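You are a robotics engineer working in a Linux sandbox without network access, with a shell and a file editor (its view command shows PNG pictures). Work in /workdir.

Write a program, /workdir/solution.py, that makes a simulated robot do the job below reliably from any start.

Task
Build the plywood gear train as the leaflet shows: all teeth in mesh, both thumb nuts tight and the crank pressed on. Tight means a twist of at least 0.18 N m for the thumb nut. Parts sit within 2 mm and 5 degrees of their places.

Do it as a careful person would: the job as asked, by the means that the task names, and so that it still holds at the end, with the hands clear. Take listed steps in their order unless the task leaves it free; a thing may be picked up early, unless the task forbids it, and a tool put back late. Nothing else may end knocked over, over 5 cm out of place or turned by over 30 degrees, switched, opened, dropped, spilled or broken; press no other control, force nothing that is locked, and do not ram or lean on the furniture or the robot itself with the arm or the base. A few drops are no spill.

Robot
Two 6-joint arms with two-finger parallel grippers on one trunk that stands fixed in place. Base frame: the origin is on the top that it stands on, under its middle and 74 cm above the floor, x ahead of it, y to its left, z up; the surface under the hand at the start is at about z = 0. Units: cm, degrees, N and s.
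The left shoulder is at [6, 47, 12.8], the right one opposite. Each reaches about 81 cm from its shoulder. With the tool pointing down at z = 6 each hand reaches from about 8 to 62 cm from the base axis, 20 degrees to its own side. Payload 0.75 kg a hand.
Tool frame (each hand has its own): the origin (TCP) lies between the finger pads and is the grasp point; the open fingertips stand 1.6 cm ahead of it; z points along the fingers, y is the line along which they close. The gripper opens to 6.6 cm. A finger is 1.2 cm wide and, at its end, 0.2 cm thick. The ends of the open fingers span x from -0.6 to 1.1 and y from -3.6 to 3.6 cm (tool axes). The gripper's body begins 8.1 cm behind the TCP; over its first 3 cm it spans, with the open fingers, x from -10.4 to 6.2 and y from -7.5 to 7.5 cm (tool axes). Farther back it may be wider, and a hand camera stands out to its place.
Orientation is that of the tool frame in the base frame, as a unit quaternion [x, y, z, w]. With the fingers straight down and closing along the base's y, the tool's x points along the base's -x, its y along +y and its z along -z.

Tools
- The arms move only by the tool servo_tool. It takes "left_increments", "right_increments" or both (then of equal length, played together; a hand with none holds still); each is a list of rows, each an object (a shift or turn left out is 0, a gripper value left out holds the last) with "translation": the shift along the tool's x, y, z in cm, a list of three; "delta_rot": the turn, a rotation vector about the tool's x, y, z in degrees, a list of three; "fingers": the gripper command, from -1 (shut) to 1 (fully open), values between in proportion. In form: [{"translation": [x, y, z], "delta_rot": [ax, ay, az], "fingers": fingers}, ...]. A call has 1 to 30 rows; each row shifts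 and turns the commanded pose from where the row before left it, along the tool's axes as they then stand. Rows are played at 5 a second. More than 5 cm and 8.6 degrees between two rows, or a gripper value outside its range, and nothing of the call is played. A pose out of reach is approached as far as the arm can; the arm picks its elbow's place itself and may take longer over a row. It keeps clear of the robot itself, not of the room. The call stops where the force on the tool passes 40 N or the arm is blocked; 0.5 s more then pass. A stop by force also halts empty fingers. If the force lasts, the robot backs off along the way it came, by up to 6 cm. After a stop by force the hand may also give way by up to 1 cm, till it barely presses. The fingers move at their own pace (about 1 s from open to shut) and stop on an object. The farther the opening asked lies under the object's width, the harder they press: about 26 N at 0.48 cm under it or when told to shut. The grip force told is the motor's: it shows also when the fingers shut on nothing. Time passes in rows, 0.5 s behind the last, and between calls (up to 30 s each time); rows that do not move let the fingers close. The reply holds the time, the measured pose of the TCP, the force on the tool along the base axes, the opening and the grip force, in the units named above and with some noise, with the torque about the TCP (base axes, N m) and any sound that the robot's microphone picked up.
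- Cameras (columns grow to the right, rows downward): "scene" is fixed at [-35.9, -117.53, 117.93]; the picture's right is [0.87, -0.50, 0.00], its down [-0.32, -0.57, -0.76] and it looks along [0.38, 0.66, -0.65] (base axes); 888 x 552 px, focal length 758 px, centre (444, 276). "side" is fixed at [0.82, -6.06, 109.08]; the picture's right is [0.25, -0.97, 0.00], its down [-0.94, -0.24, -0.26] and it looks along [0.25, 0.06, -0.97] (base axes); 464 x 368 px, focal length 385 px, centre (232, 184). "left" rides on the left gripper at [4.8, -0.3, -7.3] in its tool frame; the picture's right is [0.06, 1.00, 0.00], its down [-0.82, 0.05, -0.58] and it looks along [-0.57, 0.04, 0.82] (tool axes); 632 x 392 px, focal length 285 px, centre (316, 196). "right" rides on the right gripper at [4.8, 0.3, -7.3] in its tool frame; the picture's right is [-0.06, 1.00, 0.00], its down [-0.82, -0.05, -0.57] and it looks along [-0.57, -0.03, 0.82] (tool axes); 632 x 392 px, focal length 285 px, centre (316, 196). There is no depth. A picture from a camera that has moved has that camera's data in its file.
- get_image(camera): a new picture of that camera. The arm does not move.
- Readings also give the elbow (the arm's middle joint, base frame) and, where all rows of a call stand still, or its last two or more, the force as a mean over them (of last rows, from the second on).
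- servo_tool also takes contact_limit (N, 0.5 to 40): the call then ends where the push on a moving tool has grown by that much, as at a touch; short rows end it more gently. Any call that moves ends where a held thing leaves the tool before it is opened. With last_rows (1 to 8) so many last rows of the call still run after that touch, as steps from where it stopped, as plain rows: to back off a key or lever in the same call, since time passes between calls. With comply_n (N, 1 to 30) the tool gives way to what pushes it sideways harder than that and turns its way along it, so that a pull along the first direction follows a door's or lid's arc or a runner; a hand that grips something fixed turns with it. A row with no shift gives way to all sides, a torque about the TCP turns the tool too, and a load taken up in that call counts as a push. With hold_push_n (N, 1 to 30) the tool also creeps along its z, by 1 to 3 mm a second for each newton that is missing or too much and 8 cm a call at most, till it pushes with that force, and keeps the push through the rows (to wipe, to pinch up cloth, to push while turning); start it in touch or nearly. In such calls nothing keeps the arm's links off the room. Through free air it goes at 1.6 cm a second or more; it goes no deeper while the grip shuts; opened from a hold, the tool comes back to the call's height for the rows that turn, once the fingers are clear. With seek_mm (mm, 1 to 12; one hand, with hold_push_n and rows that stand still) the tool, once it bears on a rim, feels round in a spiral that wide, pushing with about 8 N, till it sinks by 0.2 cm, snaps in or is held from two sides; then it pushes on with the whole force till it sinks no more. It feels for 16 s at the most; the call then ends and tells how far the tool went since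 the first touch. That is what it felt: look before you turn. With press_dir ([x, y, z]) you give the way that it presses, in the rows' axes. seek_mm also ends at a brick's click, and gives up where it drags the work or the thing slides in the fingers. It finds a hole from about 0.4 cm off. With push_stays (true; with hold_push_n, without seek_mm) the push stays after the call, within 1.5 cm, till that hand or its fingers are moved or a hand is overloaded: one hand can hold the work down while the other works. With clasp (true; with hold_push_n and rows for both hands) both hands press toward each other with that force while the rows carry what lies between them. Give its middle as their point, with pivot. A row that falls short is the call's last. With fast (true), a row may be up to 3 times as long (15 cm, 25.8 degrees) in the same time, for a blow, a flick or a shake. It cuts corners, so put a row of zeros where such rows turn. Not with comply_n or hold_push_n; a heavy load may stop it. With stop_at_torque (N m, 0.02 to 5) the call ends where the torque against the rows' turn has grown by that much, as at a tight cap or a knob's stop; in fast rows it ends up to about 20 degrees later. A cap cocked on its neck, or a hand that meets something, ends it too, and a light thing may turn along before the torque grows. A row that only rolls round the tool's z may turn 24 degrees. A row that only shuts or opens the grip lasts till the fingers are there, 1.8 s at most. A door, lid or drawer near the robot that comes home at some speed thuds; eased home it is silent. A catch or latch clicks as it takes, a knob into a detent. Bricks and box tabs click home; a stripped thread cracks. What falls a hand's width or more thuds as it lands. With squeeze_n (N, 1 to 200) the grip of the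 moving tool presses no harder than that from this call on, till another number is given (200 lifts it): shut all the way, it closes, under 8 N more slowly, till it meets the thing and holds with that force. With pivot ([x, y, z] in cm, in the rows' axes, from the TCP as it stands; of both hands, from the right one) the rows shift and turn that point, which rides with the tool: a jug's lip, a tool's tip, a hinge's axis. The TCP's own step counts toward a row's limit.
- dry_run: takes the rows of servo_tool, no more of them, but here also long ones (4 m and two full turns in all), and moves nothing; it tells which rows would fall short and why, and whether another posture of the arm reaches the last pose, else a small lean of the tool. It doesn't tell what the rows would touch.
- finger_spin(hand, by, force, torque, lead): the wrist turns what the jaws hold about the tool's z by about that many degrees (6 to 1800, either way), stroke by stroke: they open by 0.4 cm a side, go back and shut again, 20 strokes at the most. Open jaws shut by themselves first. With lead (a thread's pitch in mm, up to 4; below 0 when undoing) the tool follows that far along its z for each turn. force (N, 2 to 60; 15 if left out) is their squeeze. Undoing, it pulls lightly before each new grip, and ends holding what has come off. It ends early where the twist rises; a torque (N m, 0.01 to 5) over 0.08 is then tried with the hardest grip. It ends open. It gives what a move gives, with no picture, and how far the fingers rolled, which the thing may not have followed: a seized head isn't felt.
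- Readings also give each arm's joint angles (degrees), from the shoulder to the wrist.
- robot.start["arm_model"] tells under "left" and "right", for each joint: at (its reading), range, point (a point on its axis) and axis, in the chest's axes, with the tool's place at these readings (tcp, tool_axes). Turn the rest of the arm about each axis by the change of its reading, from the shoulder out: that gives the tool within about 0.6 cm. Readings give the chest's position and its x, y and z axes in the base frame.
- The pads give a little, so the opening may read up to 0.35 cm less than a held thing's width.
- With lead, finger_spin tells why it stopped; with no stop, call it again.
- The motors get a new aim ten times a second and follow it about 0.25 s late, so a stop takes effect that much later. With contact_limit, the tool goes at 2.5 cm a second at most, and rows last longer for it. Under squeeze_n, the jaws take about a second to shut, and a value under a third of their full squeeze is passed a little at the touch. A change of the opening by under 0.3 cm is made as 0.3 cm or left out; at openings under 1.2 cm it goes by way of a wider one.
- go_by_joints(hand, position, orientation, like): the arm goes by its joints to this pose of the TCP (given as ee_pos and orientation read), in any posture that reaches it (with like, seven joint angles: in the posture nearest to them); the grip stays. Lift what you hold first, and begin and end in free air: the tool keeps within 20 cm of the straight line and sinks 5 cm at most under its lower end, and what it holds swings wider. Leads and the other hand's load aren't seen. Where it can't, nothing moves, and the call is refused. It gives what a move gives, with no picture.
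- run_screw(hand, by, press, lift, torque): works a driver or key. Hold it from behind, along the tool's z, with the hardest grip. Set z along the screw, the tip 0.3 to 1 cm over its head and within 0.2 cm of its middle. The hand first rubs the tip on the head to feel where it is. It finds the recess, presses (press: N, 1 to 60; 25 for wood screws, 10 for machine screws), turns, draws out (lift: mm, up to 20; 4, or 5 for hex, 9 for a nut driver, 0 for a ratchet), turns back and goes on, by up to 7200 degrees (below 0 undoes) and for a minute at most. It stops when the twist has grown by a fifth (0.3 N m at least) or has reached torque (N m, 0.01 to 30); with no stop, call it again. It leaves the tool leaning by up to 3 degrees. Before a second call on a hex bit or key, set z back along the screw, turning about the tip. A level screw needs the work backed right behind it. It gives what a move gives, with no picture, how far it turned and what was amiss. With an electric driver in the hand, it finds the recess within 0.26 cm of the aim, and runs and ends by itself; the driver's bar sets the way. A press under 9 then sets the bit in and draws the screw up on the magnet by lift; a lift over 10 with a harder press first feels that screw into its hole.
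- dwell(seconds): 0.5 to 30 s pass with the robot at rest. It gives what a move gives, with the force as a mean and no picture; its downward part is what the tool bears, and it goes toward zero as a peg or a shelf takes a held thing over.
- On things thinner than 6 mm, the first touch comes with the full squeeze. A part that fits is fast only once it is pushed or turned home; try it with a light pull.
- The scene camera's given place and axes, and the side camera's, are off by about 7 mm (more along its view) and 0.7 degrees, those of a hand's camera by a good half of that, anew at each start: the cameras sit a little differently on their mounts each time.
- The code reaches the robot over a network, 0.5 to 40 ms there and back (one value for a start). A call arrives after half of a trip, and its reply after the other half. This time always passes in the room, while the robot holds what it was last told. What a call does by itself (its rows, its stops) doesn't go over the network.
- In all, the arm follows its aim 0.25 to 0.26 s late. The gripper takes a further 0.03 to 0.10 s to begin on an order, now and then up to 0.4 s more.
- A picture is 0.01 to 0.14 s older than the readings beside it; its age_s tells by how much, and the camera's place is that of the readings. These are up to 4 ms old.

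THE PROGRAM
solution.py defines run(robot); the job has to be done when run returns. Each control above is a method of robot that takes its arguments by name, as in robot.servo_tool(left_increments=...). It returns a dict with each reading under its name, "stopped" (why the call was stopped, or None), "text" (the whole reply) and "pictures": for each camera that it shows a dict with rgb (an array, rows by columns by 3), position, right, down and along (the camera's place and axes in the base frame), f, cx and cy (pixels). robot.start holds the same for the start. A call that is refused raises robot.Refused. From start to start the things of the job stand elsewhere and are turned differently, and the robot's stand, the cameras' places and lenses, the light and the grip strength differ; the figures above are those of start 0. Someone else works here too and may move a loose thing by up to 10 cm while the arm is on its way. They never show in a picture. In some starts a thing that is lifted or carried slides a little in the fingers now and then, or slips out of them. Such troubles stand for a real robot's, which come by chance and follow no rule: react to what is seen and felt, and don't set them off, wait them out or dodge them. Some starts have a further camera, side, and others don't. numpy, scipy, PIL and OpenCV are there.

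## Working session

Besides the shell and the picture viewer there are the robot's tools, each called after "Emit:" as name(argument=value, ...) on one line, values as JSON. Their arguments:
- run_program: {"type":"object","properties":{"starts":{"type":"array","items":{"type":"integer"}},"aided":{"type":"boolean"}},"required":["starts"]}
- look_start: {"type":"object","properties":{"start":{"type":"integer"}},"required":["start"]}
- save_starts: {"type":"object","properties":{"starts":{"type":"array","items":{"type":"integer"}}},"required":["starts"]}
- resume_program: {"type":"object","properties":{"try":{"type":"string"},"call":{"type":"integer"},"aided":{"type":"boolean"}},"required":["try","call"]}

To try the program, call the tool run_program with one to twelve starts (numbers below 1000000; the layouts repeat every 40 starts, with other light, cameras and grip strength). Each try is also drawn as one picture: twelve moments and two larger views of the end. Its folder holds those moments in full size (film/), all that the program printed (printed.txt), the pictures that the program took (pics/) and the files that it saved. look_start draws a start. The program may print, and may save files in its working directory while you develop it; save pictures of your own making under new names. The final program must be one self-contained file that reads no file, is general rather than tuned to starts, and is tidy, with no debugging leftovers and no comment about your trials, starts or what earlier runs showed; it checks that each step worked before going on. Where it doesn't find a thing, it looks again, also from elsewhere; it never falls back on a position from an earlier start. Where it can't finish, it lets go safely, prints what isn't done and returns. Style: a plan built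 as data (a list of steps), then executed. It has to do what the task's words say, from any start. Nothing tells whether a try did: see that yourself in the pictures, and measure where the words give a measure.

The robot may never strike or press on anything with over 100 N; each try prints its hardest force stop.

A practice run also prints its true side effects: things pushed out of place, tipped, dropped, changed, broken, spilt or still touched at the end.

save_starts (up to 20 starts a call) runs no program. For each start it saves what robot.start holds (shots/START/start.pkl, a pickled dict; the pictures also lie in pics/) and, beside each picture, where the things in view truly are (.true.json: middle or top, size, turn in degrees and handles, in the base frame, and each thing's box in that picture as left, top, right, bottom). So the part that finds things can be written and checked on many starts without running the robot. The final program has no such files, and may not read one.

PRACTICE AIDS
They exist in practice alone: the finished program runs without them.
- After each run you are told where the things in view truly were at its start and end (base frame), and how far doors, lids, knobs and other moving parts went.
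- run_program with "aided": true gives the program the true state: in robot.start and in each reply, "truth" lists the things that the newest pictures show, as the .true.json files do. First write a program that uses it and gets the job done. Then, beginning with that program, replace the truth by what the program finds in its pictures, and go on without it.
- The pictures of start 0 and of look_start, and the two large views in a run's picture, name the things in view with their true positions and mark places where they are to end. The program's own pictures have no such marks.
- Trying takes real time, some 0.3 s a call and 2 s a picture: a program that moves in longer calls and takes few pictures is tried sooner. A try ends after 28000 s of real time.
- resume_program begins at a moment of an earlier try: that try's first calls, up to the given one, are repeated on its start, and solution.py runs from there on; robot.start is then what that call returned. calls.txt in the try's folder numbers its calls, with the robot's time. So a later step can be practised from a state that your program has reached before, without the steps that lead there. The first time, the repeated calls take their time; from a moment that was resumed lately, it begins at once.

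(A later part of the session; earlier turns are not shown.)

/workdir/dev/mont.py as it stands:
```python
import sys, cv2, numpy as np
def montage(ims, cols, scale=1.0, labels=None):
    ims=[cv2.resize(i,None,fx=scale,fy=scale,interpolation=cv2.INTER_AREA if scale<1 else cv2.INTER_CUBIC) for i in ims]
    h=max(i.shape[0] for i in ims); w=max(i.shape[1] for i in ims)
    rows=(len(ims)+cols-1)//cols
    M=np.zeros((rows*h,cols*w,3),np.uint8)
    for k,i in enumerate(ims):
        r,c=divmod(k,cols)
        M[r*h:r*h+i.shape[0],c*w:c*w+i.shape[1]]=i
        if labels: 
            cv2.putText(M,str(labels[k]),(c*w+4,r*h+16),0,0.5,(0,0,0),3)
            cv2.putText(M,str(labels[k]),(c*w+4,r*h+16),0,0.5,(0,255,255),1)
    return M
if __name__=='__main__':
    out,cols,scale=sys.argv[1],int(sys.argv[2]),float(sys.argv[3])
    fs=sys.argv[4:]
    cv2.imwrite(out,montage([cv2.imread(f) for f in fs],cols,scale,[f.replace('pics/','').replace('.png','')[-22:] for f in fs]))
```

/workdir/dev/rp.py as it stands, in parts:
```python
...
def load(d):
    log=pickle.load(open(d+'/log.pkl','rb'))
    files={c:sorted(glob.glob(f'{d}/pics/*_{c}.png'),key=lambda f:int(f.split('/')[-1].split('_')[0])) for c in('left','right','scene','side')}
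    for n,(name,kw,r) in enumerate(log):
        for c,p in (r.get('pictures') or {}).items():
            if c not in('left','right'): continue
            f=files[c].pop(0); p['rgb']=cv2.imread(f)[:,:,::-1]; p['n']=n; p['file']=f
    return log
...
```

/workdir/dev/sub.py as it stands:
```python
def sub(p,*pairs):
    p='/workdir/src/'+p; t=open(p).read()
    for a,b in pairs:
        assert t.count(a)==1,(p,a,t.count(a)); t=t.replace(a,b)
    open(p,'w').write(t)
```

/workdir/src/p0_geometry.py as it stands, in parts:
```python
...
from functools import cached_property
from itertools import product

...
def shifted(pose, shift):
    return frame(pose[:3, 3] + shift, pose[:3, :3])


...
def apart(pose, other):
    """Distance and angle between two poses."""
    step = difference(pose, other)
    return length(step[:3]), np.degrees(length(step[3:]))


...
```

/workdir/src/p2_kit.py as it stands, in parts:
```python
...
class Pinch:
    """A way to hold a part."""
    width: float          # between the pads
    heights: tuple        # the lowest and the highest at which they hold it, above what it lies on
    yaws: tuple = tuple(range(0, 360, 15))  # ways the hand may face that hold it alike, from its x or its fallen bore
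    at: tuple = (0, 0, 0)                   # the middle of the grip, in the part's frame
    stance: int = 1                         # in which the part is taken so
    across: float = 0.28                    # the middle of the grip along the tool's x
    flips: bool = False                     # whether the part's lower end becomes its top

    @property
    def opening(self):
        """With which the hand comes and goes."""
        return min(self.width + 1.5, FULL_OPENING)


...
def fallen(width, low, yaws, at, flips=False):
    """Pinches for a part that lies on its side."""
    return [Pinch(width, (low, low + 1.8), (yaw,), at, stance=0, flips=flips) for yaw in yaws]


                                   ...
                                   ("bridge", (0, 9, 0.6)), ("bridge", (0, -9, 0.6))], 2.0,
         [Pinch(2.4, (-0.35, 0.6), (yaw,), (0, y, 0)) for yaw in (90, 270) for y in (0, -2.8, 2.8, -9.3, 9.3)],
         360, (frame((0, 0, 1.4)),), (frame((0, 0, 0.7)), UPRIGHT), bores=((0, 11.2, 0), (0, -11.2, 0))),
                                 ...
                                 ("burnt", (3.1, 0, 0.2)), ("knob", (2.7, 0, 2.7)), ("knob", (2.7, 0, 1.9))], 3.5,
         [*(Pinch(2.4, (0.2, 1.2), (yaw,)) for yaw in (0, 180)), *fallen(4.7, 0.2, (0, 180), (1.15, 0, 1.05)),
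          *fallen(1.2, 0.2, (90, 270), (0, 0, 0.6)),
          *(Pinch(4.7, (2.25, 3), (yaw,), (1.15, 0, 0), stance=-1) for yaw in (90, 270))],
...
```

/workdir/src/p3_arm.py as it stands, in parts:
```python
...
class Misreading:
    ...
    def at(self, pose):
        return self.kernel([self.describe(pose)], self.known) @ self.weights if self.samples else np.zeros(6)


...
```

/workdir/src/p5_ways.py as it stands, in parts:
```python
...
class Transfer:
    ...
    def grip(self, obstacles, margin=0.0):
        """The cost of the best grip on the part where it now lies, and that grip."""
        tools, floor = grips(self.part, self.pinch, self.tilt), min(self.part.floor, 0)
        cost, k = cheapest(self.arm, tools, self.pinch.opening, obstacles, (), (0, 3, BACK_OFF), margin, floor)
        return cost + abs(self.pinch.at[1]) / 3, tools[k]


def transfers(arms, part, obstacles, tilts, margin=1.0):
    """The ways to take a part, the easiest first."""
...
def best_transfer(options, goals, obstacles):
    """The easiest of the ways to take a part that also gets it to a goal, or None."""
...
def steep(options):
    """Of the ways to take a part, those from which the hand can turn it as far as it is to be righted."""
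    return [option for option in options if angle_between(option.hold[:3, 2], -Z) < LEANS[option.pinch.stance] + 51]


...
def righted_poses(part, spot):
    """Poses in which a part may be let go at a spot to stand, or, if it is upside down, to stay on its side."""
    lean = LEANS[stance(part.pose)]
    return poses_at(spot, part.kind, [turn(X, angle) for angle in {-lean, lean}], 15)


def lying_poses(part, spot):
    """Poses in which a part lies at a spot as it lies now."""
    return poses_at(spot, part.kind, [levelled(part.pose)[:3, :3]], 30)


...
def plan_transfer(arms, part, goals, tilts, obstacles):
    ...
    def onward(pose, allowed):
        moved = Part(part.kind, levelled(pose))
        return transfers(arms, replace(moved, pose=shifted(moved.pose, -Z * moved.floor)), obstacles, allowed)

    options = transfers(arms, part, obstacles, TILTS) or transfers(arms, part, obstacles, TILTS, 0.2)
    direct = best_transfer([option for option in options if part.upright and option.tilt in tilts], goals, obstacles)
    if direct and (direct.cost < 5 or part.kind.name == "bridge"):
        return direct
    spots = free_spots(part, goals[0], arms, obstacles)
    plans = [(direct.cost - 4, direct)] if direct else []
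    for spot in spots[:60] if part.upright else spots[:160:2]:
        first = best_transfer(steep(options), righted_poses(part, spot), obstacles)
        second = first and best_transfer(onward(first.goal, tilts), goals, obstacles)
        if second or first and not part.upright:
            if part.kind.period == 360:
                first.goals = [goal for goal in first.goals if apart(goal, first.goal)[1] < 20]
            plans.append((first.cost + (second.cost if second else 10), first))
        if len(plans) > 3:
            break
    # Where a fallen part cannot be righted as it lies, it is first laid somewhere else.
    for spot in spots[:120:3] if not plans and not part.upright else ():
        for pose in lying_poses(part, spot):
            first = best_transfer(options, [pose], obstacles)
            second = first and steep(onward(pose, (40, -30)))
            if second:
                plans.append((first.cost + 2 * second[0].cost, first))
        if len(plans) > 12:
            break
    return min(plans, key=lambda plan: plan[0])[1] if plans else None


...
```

```bash
cd /workdir/dev; python - <<'E'
from sub import sub
sub('p0_geometry.py',('from itertools import product','from itertools import islice, product'))
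sub('p2_kit.py',
('''    flips: bool = False                     # whether the part's lower end becomes its top
''','''    flips: bool = False                     # whether the part's lower end becomes its top
    cost: float = 0                         # by how much it is worse than the best way
'''),
('''[Pinch(2.4, (-0.35, 0.6), (yaw,), (0, y, 0)) for yaw in (90, 270) for y in (0, -2.8, 2.8, -9.3, 9.3)],''',
'''[Pinch(2.4, (-0.35, 0.6), (yaw,), (0, y, 0), cost=abs(y) / 3)
          for yaw in (90, 270) for y in (0, -2.8, 2.8, -9.3, 9.3)],'''),
('''[*(Pinch(2.4, (0.2, 1.2), (yaw,)) for yaw in (0, 180)), *fallen(4.7, 0.2, (0, 180), (1.15, 0, 1.05)),
          *fallen(1.2, 0.2, (90, 270), (0, 0, 0.6)),''',
'''[*(Pinch(2.4, (0.2, 1.2), (yaw + skew,), cost=abs(skew) / 6) for yaw in (0, 180) for skew in (0, -18, 18)),
          *fallen(4.7, 0.2, (0, 180), (1.15, 0, 1.05)), *fallen(1.2, 0.2, (90, 270), (0, 0, 0.6)),'''))
sub('p5_ways.py',
('cost + abs(self.pinch.at[1]) / 3','cost + self.pinch.cost'),
('''    for spot in spots[:60] if part.upright else spots[:160:2]:
        first = best_transfer(steep(options), righted_poses(part, spot), obstacles)
        second = first and best_transfer(onward(first.goal, tilts), goals, obstacles)
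        if second or first and not part.upright:
            if part.kind.period == 360:
                first.goals = [goal for goal in first.goals if apart(goal, first.goal)[1] < 20]
            plans.append((first.cost + (second.cost if second else 10), first))
        if len(plans) > 3:
            break
    # Where a fallen part cannot be righted as it lies, it is first laid somewhere else.
    for spot in spots[:120:3] if not plans and not part.upright else ():
        for pose in lying_poses(part, spot):
            first = best_transfer(options, [pose], obstacles)
            second = first and steep(onward(pose, (40, -30)))
            if second:
                plans.append((first.cost + 2 * second[0].cost, first))
        if len(plans) > 12:
            break
    return min(plans, key=lambda plan: plan[0])[1] if plans else None
''','''    plans += sum(islice(filter(None, map(righting, spots[:60] if part.upright else spots[:160:2])), 4), [])
    if not plans and not part.upright:
        plans = sum(islice(filter(None, map(relaying, spots[:120:3])), 5), [])
    return min(plans, key=lambda plan: plan[0])[1] if plans else None
'''),
('''        return transfers(arms, replace(moved, pose=shifted(moved.pose, -Z * moved.floor)), obstacles, allowed)

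''','''        return transfers(arms, replace(moved, pose=shifted(moved.pose, -Z * moved.floor)), obstacles, allowed)

    def righting(spot):
        """Transfers that leave the part standing at a spot, each with the cost of the whole way."""
        poses, found = righted_poses(part, spot), []
        for targets in [[pose] for pose in poses] if part.kind.period == 360 else [poses]:
            first = best_transfer(steep(options), targets, obstacles)
            second = first and best_transfer(onward(first.goal, tilts), goals, obstacles)
            if second or first and not part.upright:
                found.append((first.cost + (second.cost if second else 10), first))
        return found

    def relaying(spot):
        """Likewise, transfers that lay a fallen part where it can be righted."""
        found = []
        for pose in lying_poses(part, spot):
            first = best_transfer(options, [pose], obstacles)
            second = first and steep(onward(pose, (40, -30)))
            if second:
                found.append((first.cost + 2 * second[0].cost, first))
        return found

'''))
E
timeout 570 python pl5.py 1 crank '[7,5,4,15,16,20,21,24,29,32,36,38,39,1]'
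```

```text
7 [30. 10.] [ 13. -25.] r-30(10)>11,-6 l0(4) 14s
5 [29. -0.] [ 28. -28.] r-30(8)>11,-6 r10(4) 9s
4 [27. 10.] [14. -5.] l-30(10)>11,-6 l0(4) 13s
15 [30. 10.] [ 19. -25.] r40(7)>11,-6 l0(4) 14s
16 [30.  5.] [ 25. -22.] r-22(15)>11,12 l10(5) 37s
20 [35. -6.] [ 21. -22.] r-30(7)>17,-6 r0(3) 13s
21 [31.  5.] [  0. -22.] r0(2)>11,6 l-30(8)>12,10 l0(3) 30s
24 [ 30. -10.] [ 14. -20.] r-22(9)>7,-15 r0(3) 11s
29 [31.  4.] [ 25. -14.] r-22(10)>11,-9 r10(5) 5s
32 [30. -1.] [ 33. -29.] r40(7)>10,-6 l0(5) 46s
36 [29. -6.] [ 12. -14.] r-30(9)>11,-9 r10(4) 13s
38 [25.  5.] [ 11. -19.] r-30(7)>7,18 l0(5) 10s
39 [24.  4.] [ 45. -16.] r0(1)>7,-18 l40(7)>8,15 l0(3) 26s
1 [36.  5.] [45. -8.] r10(4)>14,6 l-30(7)>14,3 l0(3) 33s
```

```bash
cd /workdir/dev; (for n in "short spacer" "tall spacer" "yellow gear" "blue gear" "green gear" "red gear" pillar bridge "thumb nut"; do echo "== $n"; timeout 200 python pl5.py 2 "$n" 'range(40)' m | grep -E '!!|\((1[0-9]|2[0-9])\)'; done) 2>&1 | cut -c1-150
```

```text
== short spacer
23 [34.  4.] [55.  4.] l-30(11)>20,12 l0(2) 6s
== tall spacer
== yellow gear
== blue gear
== green gear
== red gear
== pillar
== bridge
6 [35.  4.] [53.  5.] l20(11) 1s
17 [34.  5.] [54. -4.] r20(13) 1s
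20 [35. -6.] [53. -7.] NONE!!!! at [53. -7.] h0 1s
30 [35. -5.] [55. -7.] NONE!!!! at [55. -7.] h-1 2s
== thumb nut
```

```bash
cd /workdir/dev; cat > ex.py <<'E'
import pickle,glob,numpy as np,cv2
rows=[]
for d in sorted(glob.glob('/workdir/runs/03[017]_*')):
    S=pickle.load(open(d+'/states.pkl','rb')); s=pickle.loads(S[min(S)])
    st=[np.percentile(cv2.imread(f'{d}/pics/000_{c}.png')[:170].reshape(-1,3),30,axis=0)[::-1].round() for c in('left','right')]
    rows.append((max(a['white'].max() for a in s['arms']),d.split('/')[-1],[a['white'].round().astype(int).tolist() for a in s['arms']],[x.astype(int).tolist() for x in st]))
for r in sorted(rows)[:5]+sorted(rows)[-9:]: print(*r[1:])
E
python ex.py
```

```text
030_start36 [[132, 133, 124], [138, 138, 132]] [[96, 98, 90], [112, 113, 106]]
037_start47 [[143, 133, 123], [73, 68, 64]] [[126, 118, 108], [56, 52, 49]]
031_start29 [[143, 141, 135], [140, 141, 141]] [[110, 109, 101], [103, 104, 99]]
030_start29 [[143, 141, 135], [140, 141, 141]] [[110, 109, 101], [103, 104, 99]]
037_start51 [[140, 141, 136], [143, 138, 130]] [[111, 112, 106], [122, 117, 111]]
037_start48 [[172, 163, 147], [186, 174, 156]] [[148, 141, 127], [179, 155, 109]]
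031_start38 [[155, 150, 142], [185, 187, 183]] [[124, 117, 95], [158, 158, 142]]
030_start30 [[174, 167, 162], [186, 186, 189]] [[134, 130, 125], [149, 149, 152]]
031_start42 [[191, 190, 181], [182, 178, 165]] [[170, 168, 158], [155, 150, 139]]
037_start53 [[184, 169, 154], [191, 181, 168]] [[154, 142, 127], [125, 118, 108]]
037_start55 [[181, 182, 181], [193, 192, 183]] [[150, 152, 151], [170, 152, 112]]
030_start28 [[197, 186, 169], [194, 190, 179]] [[178, 169, 154], [138, 134, 125]]
030_start34 [[198, 187, 172], [214, 201, 183]] [[161, 153, 134], [168, 158, 141]]
031_start34 [[198, 187, 172], [214, 201, 183]] [[161, 153, 134], [168, 158, 141]]
```

Emit:
save_starts(starts=[100,101,102,103,104,105,106,107,108,109,110,111,112,113,114,115,116,117,118,119])

```text
shots/100: start.pkl, pics/000_scene.true.json, pics/000_right.true.json, pics/000_left.true.json, pics/000_side.true.json
shots/101: start.pkl, pics/000_scene.true.json, pics/000_right.true.json, pics/000_left.true.json, pics/000_side.true.json
shots/102: start.pkl, pics/000_scene.true.json, pics/000_right.true.json, pics/000_left.true.json, pics/000_side.true.json
shots/103: start.pkl, pics/000_scene.true.json, pics/000_right.true.json, pics/000_left.true.json, pics/000_side.true.json
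shots/104: start.pkl, pics/000_scene.true.json, pics/000_right.true.json, pics/000_left.true.json, pics/000_side.true.json
shots/105: start.pkl, pics/000_scene.true.json, pics/000_right.true.json, pics/000_left.true.json, pics/000_side.true.json
shots/106: start.pkl, pics/000_scene.true.json, pics/000_right.true.json, pics/000_left.true.json, pics/000_side.true.json
shots/107: start.pkl, pics/000_scene.true.json, pics/000_right.true.json, pics/000_left.true.json, pics/000_side.true.json
shots/108: start.pkl, pics/000_scene.true.json, pics/000_right.true.json, pics/000_left.true.json, pics/000_side.true.json
shots/109: start.pkl, pics/000_scene.true.json, pics/000_right.true.json, pics/000_left.true.json, pics/000_side.true.json
shots/110: start.pkl, pics/000_scene.true.json, pics/000_right.true.json, pics/000_left.true.json, pics/000_side.true.json
shots/111: start.pkl, pics/000_scene.true.json, pics/000_right.true.json, pics/000_left.true.json, pics/000_side.true.json
shots/112: start.pkl, pics/000_scene.true.json, pics/000_right.true.json, pics/000_left.true.json, pics/000_side.true.json
shots/113: start.pkl, pics/000_scene.true.json, pics/000_right.true.json, pics/000_left.true.json, pics/000_side.true.json
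shots/114: start.pkl, pics/000_scene.true.json, pics/000_right.true.json, pics/000_left.true.json, pics/000_side.true.json
shots/115: start.pkl, pics/000_scene.true.json, pics/000_right.true.json, pics/000_left.true.json, pics/000_side.true.json
shots/116: start.pkl, pics/000_scene.true.json, pics/000_right.true.json, pics/000_left.true.json, pics/000_side.true.json
shots/117: start.pkl, pics/000_scene.true.json, pics/000_right.true.json, pics/000_left.true.json, pics/000_side.true.json
shots/118: start.pkl, pics/000_scene.true.json, pics/000_right.true.json, pics/000_left.true.json, pics/000_side.true.json
shots/119: start.pkl, pics/000_scene.true.json, pics/000_right.true.json, pics/000_left.true.json, pics/000_side.true.json
```

```bash
cd /workdir/dev; cat > ex2.py <<'E'
import pickle,glob,numpy as np,cv2,sys
rows=[]
for d in glob.glob('/workdir/shots/*'):
    n=int(d.split('/')[-1])
    if n<int(sys.argv[1]): continue
    for c in('left','right'):
        im=cv2.imread(f'{d}/pics/000_{c}.png')[:170].astype(np.float32); g=im.mean(2)
        sat=(im.max(2)-im.min(2))/(im.max(2)+1); m=(sat<.25)&(g<225)&(g>40)
        w=np.median(im[m],axis=0)[::-1]
        noise=1.48*np.median(np.abs(g-cv2.blur(g,(3,3)))[m])
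        gr=np.hypot(cv2.Sobel(g,-1,1,0),cv2.Sobel(g,-1,0,1)); g2=cv2.GaussianBlur(g,(0,0),2); gr2=np.hypot(cv2.Sobel(g2,-1,1,0),cv2.Sobel(g2,-1,0,1))
        rows.append((n,c[0],round(float(w[1])),round(float(w[0]/w[2]),2),round(float(noise/w[1]*100),2),round(float(np.percentile(gr,99.7)/np.percentile(gr2,99.7)),2),round(float((im.min(2)>250).mean()),3)))
for k,name in((2,'level'),(3,'cast'),(4,'noise'),(5,'sharp'),(6,'white-out')):
    r=sorted(rows,key=lambda r:r[k]); print(name,[f'{x[0]}{x[1]}:{x[k]}' for x in r[:5]],'median',r[len(r)//2][k],[f'{x[0]}{x[1]}:{x[k]}' for x in r[-7:]])
E
python ex2.py 0; python - <<'E'
import cv2,sys
sys.path.insert(0,'/workdir/dev')
from mont import montage
import glob
fs=[sorted(glob.glob('/workdir/runs/037_start47/pics/*_right.png'))[k] for k in(0,3,4)]+[sorted(glob.glob('/workdir/runs/037_start58/pics/*_left.png'))[k] for k in(0,3,4)]
cv2.imwrite('/workdir/tmp/m.png',montage([cv2.imread(f) for f in fs],3,.6,list(range(6))))
E
```

```text
level ['26r:96', '36l:102', '16l:102', '19r:105', '101l:108'] median 130 ['11l:162', '34r:162', '114l:163', '38r:167', '28l:171', '106l:172', '20l:172']
cast ['13l:0.92', '26l:0.94', '19l:0.94', '113l:0.95', '27r:0.95'] median 1.11 ['12r:1.23', '100l:1.25', '31l:1.25', '114r:1.26', '17r:1.27', '100r:1.3', '12l:1.3']
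noise ['38r:0.33', '106l:0.35', '35l:0.35', '39l:0.38', '105l:0.39'] median 0.72 ['16l:1.24', '116l:1.32', '36l:1.34', '101l:1.37', '111l:1.5', '0r:1.55', '19l:1.57']
sharp ['33l:1.73', '23r:1.92', '105r:1.98', '115l:2.02', '39l:2.03'] median 2.62 ['101l:3.31', '19l:3.34', '116l:3.34', '32l:3.41', '13l:3.43', '100r:3.46', '3l:3.67']
white-out ['3l:0.0', '3r:0.0', '108l:0.0', '108r:0.0', '102l:0.0'] median 0.0 ['38r:0.0', '1l:0.0', '1r:0.0', '28l:0.0', '28r:0.0', '34l:0.0', '34r:0.0']
```

View /workdir/tmp/m.png

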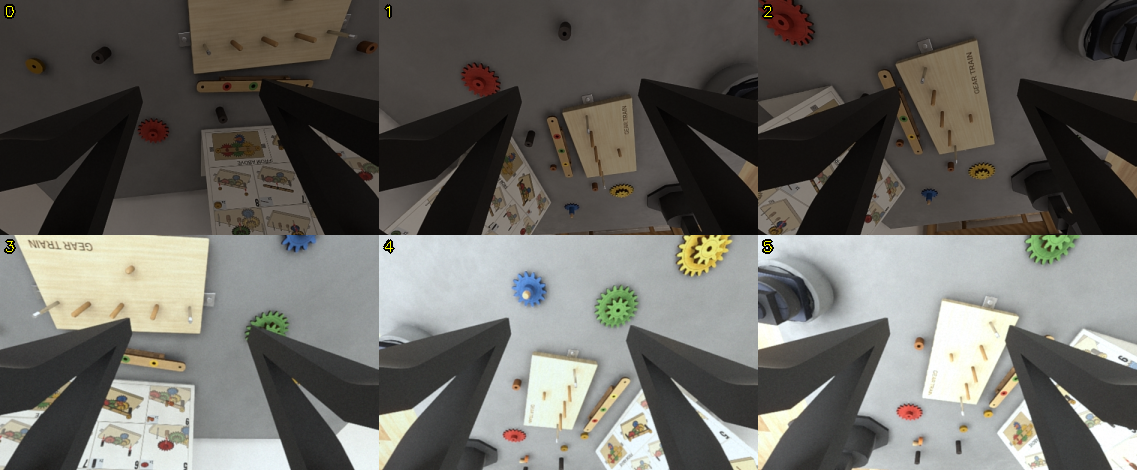

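Emit:
save_starts(starts=[120,121,122,123,124,125,126,127,128,129,130,131,132,133,134,135,136,137,138,139])

```text
shots/120: start.pkl, pics/000_scene.true.json, pics/000_right.true.json, pics/000_left.true.json, pics/000_side.true.json
shots/121: start.pkl, pics/000_scene.true.json, pics/000_right.true.json, pics/000_left.true.json, pics/000_side.true.json
shots/122: start.pkl, pics/000_scene.true.json, pics/000_right.true.json, pics/000_left.true.json, pics/000_side.true.json
shots/123: start.pkl, pics/000_scene.true.json, pics/000_right.true.json, pics/000_left.true.json, pics/000_side.true.json
shots/124: start.pkl, pics/000_scene.true.json, pics/000_right.true.json, pics/000_left.true.json, pics/000_side.true.json
shots/125: start.pkl, pics/000_scene.true.json, pics/000_right.true.json, pics/000_left.true.json, pics/000_side.true.json
shots/126: start.pkl, pics/000_scene.true.json, pics/000_right.true.json, pics/000_left.true.json, pics/000_side.true.json
shots/127: start.pkl, pics/000_scene.true.json, pics/000_right.true.json, pics/000_left.true.json, pics/000_side.true.json
shots/128: start.pkl, pics/000_scene.true.json, pics/000_right.true.json, pics/000_left.true.json, pics/000_side.true.json
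shots/129: start.pkl, pics/000_scene.true.json, pics/000_right.true.json, pics/000_left.true.json, pics/000_side.true.json
shots/130: start.pkl, pics/000_scene.true.json, pics/000_right.true.json, pics/000_left.true.json, pics/000_side.true.json
shots/131: start.pkl, pics/000_scene.true.json, pics/000_right.true.json, pics/000_left.true.json, pics/000_side.true.json
shots/132: start.pkl, pics/000_scene.true.json, pics/000_right.true.json, pics/000_left.true.json, pics/000_side.true.json
shots/133: start.pkl, pics/000_scene.true.json, pics/000_right.true.json, pics/000_left.true.json, pics/000_side.true.json
shots/134: start.pkl, pics/000_scene.true.json, pics/000_right.true.json, pics/000_left.true.json, pics/000_side.true.json
shots/135: start.pkl, pics/000_scene.true.json, pics/000_right.true.json, pics/000_left.true.json, pics/000_side.true.json
shots/136: start.pkl, pics/000_scene.true.json, pics/000_right.true.json, pics/000_left.true.json, pics/000_side.true.json
shots/137: start.pkl, pics/000_scene.true.json, pics/000_right.true.json, pics/000_left.true.json, pics/000_side.true.json
shots/138: start.pkl, pics/000_scene.true.json, pics/000_right.true.json, pics/000_left.true.json, pics/000_side.true.json
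shots/139: start.pkl, pics/000_scene.true.json, pics/000_right.true.json, pics/000_left.true.json, pics/000_side.true.json
```

Emit:
save_starts(starts=[140,141,142,143,144,145,146,147,148,149,150,151,152,153,154,155,156,157,158,159])

```text
shots/140: start.pkl, pics/000_scene.true.json, pics/000_right.true.json, pics/000_left.true.json, pics/000_side.true.json
shots/141: start.pkl, pics/000_scene.true.json, pics/000_right.true.json, pics/000_left.true.json, pics/000_side.true.json
shots/142: start.pkl, pics/000_scene.true.json, pics/000_right.true.json, pics/000_left.true.json, pics/000_side.true.json
shots/143: start.pkl, pics/000_scene.true.json, pics/000_right.true.json, pics/000_left.true.json, pics/000_side.true.json
shots/144: start.pkl, pics/000_scene.true.json, pics/000_right.true.json, pics/000_left.true.json, pics/000_side.true.json
shots/145: start.pkl, pics/000_scene.true.json, pics/000_right.true.json, pics/000_left.true.json, pics/000_side.true.json
shots/146: start.pkl, pics/000_scene.true.json, pics/000_right.true.json, pics/000_left.true.json, pics/000_side.true.json
shots/147: start.pkl, pics/000_scene.true.json, pics/000_right.true.json, pics/000_left.true.json, pics/000_side.true.json
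shots/148: start.pkl, pics/000_scene.true.json, pics/000_right.true.json, pics/000_left.true.json, pics/000_side.true.json
shots/149: start.pkl, pics/000_scene.true.json, pics/000_right.true.json, pics/000_left.true.json, pics/000_side.true.json
shots/150: start.pkl, pics/000_scene.true.json, pics/000_right.true.json, pics/000_left.true.json, pics/000_side.true.json
shots/151: start.pkl, pics/000_scene.true.json, pics/000_right.true.json, pics/000_left.true.json, pics/000_side.true.json
shots/152: start.pkl, pics/000_scene.true.json, pics/000_right.true.json, pics/000_left.true.json, pics/000_side.true.json
shots/153: start.pkl, pics/000_scene.true.json, pics/000_right.true.json, pics/000_left.true.json, pics/000_side.true.json
shots/154: start.pkl, pics/000_scene.true.json, pics/000_right.true.json, pics/000_left.true.json, pics/000_side.true.json
shots/155: start.pkl, pics/000_scene.true.json, pics/000_right.true.json, pics/000_left.true.json, pics/000_side.true.json
shots/156: start.pkl, pics/000_scene.true.json, pics/000_right.true.json, pics/000_left.true.json, pics/000_side.true.json
shots/157: start.pkl, pics/000_scene.true.json, pics/000_right.true.json, pics/000_left.true.json, pics/000_side.true.json
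shots/158: start.pkl, pics/000_scene.true.json, pics/000_right.true.json, pics/000_left.true.json, pics/000_side.true.json
shots/159: start.pkl, pics/000_scene.true.json, pics/000_right.true.json, pics/000_left.true.json, pics/000_side.true.json
```

Emit:
save_starts(starts=[160,161,162,163,164,165,166,167,168,169,170,171,172,173,174,175,176,177,178,179])

```text
shots/160: start.pkl, pics/000_scene.true.json, pics/000_right.true.json, pics/000_left.true.json, pics/000_side.true.json
shots/161: start.pkl, pics/000_scene.true.json, pics/000_right.true.json, pics/000_left.true.json, pics/000_side.true.json
shots/162: start.pkl, pics/000_scene.true.json, pics/000_right.true.json, pics/000_left.true.json, pics/000_side.true.json
shots/163: start.pkl, pics/000_scene.true.json, pics/000_right.true.json, pics/000_left.true.json, pics/000_side.true.json
shots/164: start.pkl, pics/000_scene.true.json, pics/000_right.true.json, pics/000_left.true.json, pics/000_side.true.json
shots/165: start.pkl, pics/000_scene.true.json, pics/000_right.true.json, pics/000_left.true.json, pics/000_side.true.json
shots/166: start.pkl, pics/000_scene.true.json, pics/000_right.true.json, pics/000_left.true.json, pics/000_side.true.json
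shots/167: start.pkl, pics/000_scene.true.json, pics/000_right.true.json, pics/000_left.true.json, pics/000_side.true.json
shots/168: start.pkl, pics/000_scene.true.json, pics/000_right.true.json, pics/000_left.true.json, pics/000_side.true.json
shots/169: start.pkl, pics/000_scene.true.json, pics/000_right.true.json, pics/000_left.true.json, pics/000_side.true.json
shots/170: start.pkl, pics/000_scene.true.json, pics/000_right.true.json, pics/000_left.true.json, pics/000_side.true.json
shots/171: start.pkl, pics/000_scene.true.json, pics/000_right.true.json, pics/000_left.true.json, pics/000_side.true.json
shots/172: start.pkl, pics/000_scene.true.json, pics/000_right.true.json, pics/000_left.true.json, pics/000_side.true.json
shots/173: start.pkl, pics/000_scene.true.json, pics/000_right.true.json, pics/000_left.true.json, pics/000_side.true.json
shots/174: start.pkl, pics/000_scene.true.json, pics/000_right.true.json, pics/000_left.true.json, pics/000_side.true.json
shots/175: start.pkl, pics/000_scene.true.json, pics/000_right.true.json, pics/000_left.true.json, pics/000_side.true.json
shots/176: start.pkl, pics/000_scene.true.json, pics/000_right.true.json, pics/000_left.true.json, pics/000_side.true.json
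shots/177: start.pkl, pics/000_scene.true.json, pics/000_right.true.json, pics/000_left.true.json, pics/000_side.true.json
shots/178: start.pkl, pics/000_scene.true.json, pics/000_right.true.json, pics/000_left.true.json, pics/000_side.true.json
shots/179: start.pkl, pics/000_scene.true.json, pics/000_right.true.json, pics/000_left.true.json, pics/000_side.true.json
```

Emit:
save_starts(starts=[180,181,182,183,184,185,186,187,188,189,190,191,192,193,194,195,196,197,58,47])

```text
shots/180: start.pkl, pics/000_scene.true.json, pics/000_right.true.json, pics/000_left.true.json, pics/000_side.true.json
shots/181: start.pkl, pics/000_scene.true.json, pics/000_right.true.json, pics/000_left.true.json, pics/000_side.true.json
shots/182: start.pkl, pics/000_scene.true.json, pics/000_right.true.json, pics/000_left.true.json, pics/000_side.true.json
shots/183: start.pkl, pics/000_scene.true.json, pics/000_right.true.json, pics/000_left.true.json, pics/000_side.true.json
shots/184: start.pkl, pics/000_scene.true.json, pics/000_right.true.json, pics/000_left.true.json, pics/000_side.true.json
shots/185: start.pkl, pics/000_scene.true.json, pics/000_right.true.json, pics/000_left.true.json, pics/000_side.true.json
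shots/186: start.pkl, pics/000_scene.true.json, pics/000_right.true.json, pics/000_left.true.json, pics/000_side.true.json
shots/187: start.pkl, pics/000_scene.true.json, pics/000_right.true.json, pics/000_left.true.json, pics/000_side.true.json
shots/188: start.pkl, pics/000_scene.true.json, pics/000_right.true.json, pics/000_left.true.json, pics/000_side.true.json
shots/189: start.pkl, pics/000_scene.true.json, pics/000_right.true.json, pics/000_left.true.json, pics/000_side.true.json
shots/190: start.pkl, pics/000_scene.true.json, pics/000_right.true.json, pics/000_left.true.json, pics/000_side.true.json
shots/191: start.pkl, pics/000_scene.true.json, pics/000_right.true.json, pics/000_left.true.json, pics/000_side.true.json
shots/192: start.pkl, pics/000_scene.true.json, pics/000_right.true.json, pics/000_left.true.json, pics/000_side.true.json
shots/193: start.pkl, pics/000_scene.true.json, pics/000_right.true.json, pics/000_left.true.json, pics/000_side.true.json
shots/194: start.pkl, pics/000_scene.true.json, pics/000_right.true.json, pics/000_left.true.json, pics/000_side.true.json
shots/195: start.pkl, pics/000_scene.true.json, pics/000_right.true.json, pics/000_left.true.json, pics/000_side.true.json
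shots/196: start.pkl, pics/000_scene.true.json, pics/000_right.true.json, pics/000_left.true.json, pics/000_side.true.json
shots/197: start.pkl, pics/000_scene.true.json, pics/000_right.true.json, pics/000_left.true.json, pics/000_side.true.json
shots/58: start.pkl, pics/000_scene.true.json, pics/000_right.true.json, pics/000_left.true.json, pics/000_side.true.json
shots/47: start.pkl, pics/000_scene.true.json, pics/000_right.true.json, pics/000_left.true.json, pics/000_side.true.json
```

```bash
cd /workdir/dev; python ex2.py 40
```

```text
level ['47r:54', '184r:101', '188l:103', '128r:104', '193r:105'] median 132 ['143l:170', '106l:172', '147l:173', '151r:173', '182r:180', '168r:194', '168l:202']
cast ['182r:0.85', '113l:0.95', '159r:0.96', '169l:0.96', '151r:0.96'] median 1.09 ['195r:1.25', '100l:1.25', '114r:1.26', '180l:1.27', '196l:1.29', '100r:1.3', '168l:1.31']
noise ['168r:0.28', '194l:0.32', '106l:0.35', '175l:0.38', '105l:0.39'] median 0.74 ['111l:1.5', '176r:1.51', '184l:1.53', '132l:1.67', '127l:1.67', '147r:1.74', '168l:10.35']
sharp ['167r:1.83', '128l:1.84', '153l:1.86', '149l:1.88', '190l:1.92'] median 2.55 ['173l:3.32', '116l:3.34', '177l:3.4', '172l:3.44', '100r:3.46', '151l:3.49', '133r:3.58']
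white-out ['194l:0.0', '194r:0.0', '158l:0.0', '158r:0.0', '138l:0.0'] median 0.0 ['140r:0.0', '153l:0.0', '153r:0.0', '147l:0.001', '151r:0.001', '177r:0.001', '143l:0.001']
```

```bash
cd /workdir; ls; ls src dev; wc -l src/*.py
```

```text
dev
pics
runs
shots
solution.py
src
src_bak_018
src_bak_023
src_bak_027
src_bak_028
src_bak_030
src_bak_031
src_bak_037
start0
tmp
dev:
a1.py
a2.py
a3.py
a4.py
ab.py
ab2.py
b1.py
br.py
c.py
c1.pkl
c1.py
c2.py
c3.py
cal.py
cal2.py
cr.py
cr2.py
d1.py
dbg.py
dbg_show.py
dr.py
dr2.py
e1.py
e2.py
ex.py
ex2.py
fing.pkl
fing.py
fp.py
fp2.py
fr1.py
fr2.py
fr3.py
g.py
geo.py
gl.py
h.py
hub.py
ik1.py
ik2.py
ik3.py
ik4.py
ik5.py
ik6.py
k1.py
k2.py
kin.py
lag.py
lag2.py
lag3.py
lag4.py
lag5.py
lag6.py
lag7.py
layouts.pkl
lf.py
mod.py
mont.py
n1.py
n2.py
ov.py
pl1.py
pl2.py
pl3.py
pl4.py
pl5.py
rp.py
rs.py
s1.py
s2.py
s3.py
sg.py
ss.py
st.py
stall.py
sub.py
sv.py
sv2.py
sv3.py
t47.py
tr.py
truth.py
vis.py
wb.py

src:
build.py
hooks.py
p0_geometry.py
p1_vision.py
p2_kit.py
p3_arm.py
p4_bench.py
p5_ways.py
p6_job.py
p9_survey_test.py
x_ab.py
x_crank.py
x_drop.py
x_dry.py
x_end.py
x_jit.py
x_nut.py
x_plan.py
x_scr.py
x_stair.py
x_sway.py
    14 src/build.py
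    65 src/hooks.py
   130 src/p0_geometry.py
   357 src/p1_vision.py
   210 src/p2_kit.py
   321 src/p3_arm.py
   234 src/p4_bench.py
   193 src/p5_ways.py
   477 src/p6_job.py
    13 src/p9_survey_test.py
    37 src/x_ab.py
     2 src/x_crank.py
    24 src/x_drop.py
    27 src/x_dry.py
     1 src/x_end.py
    13 src/x_jit.py
     1 src/x_nut.py
     1 src/x_plan.py
    23 src/x_scr.py
    13 src/x_stair.py
    12 src/x_sway.py
  2168 total
```

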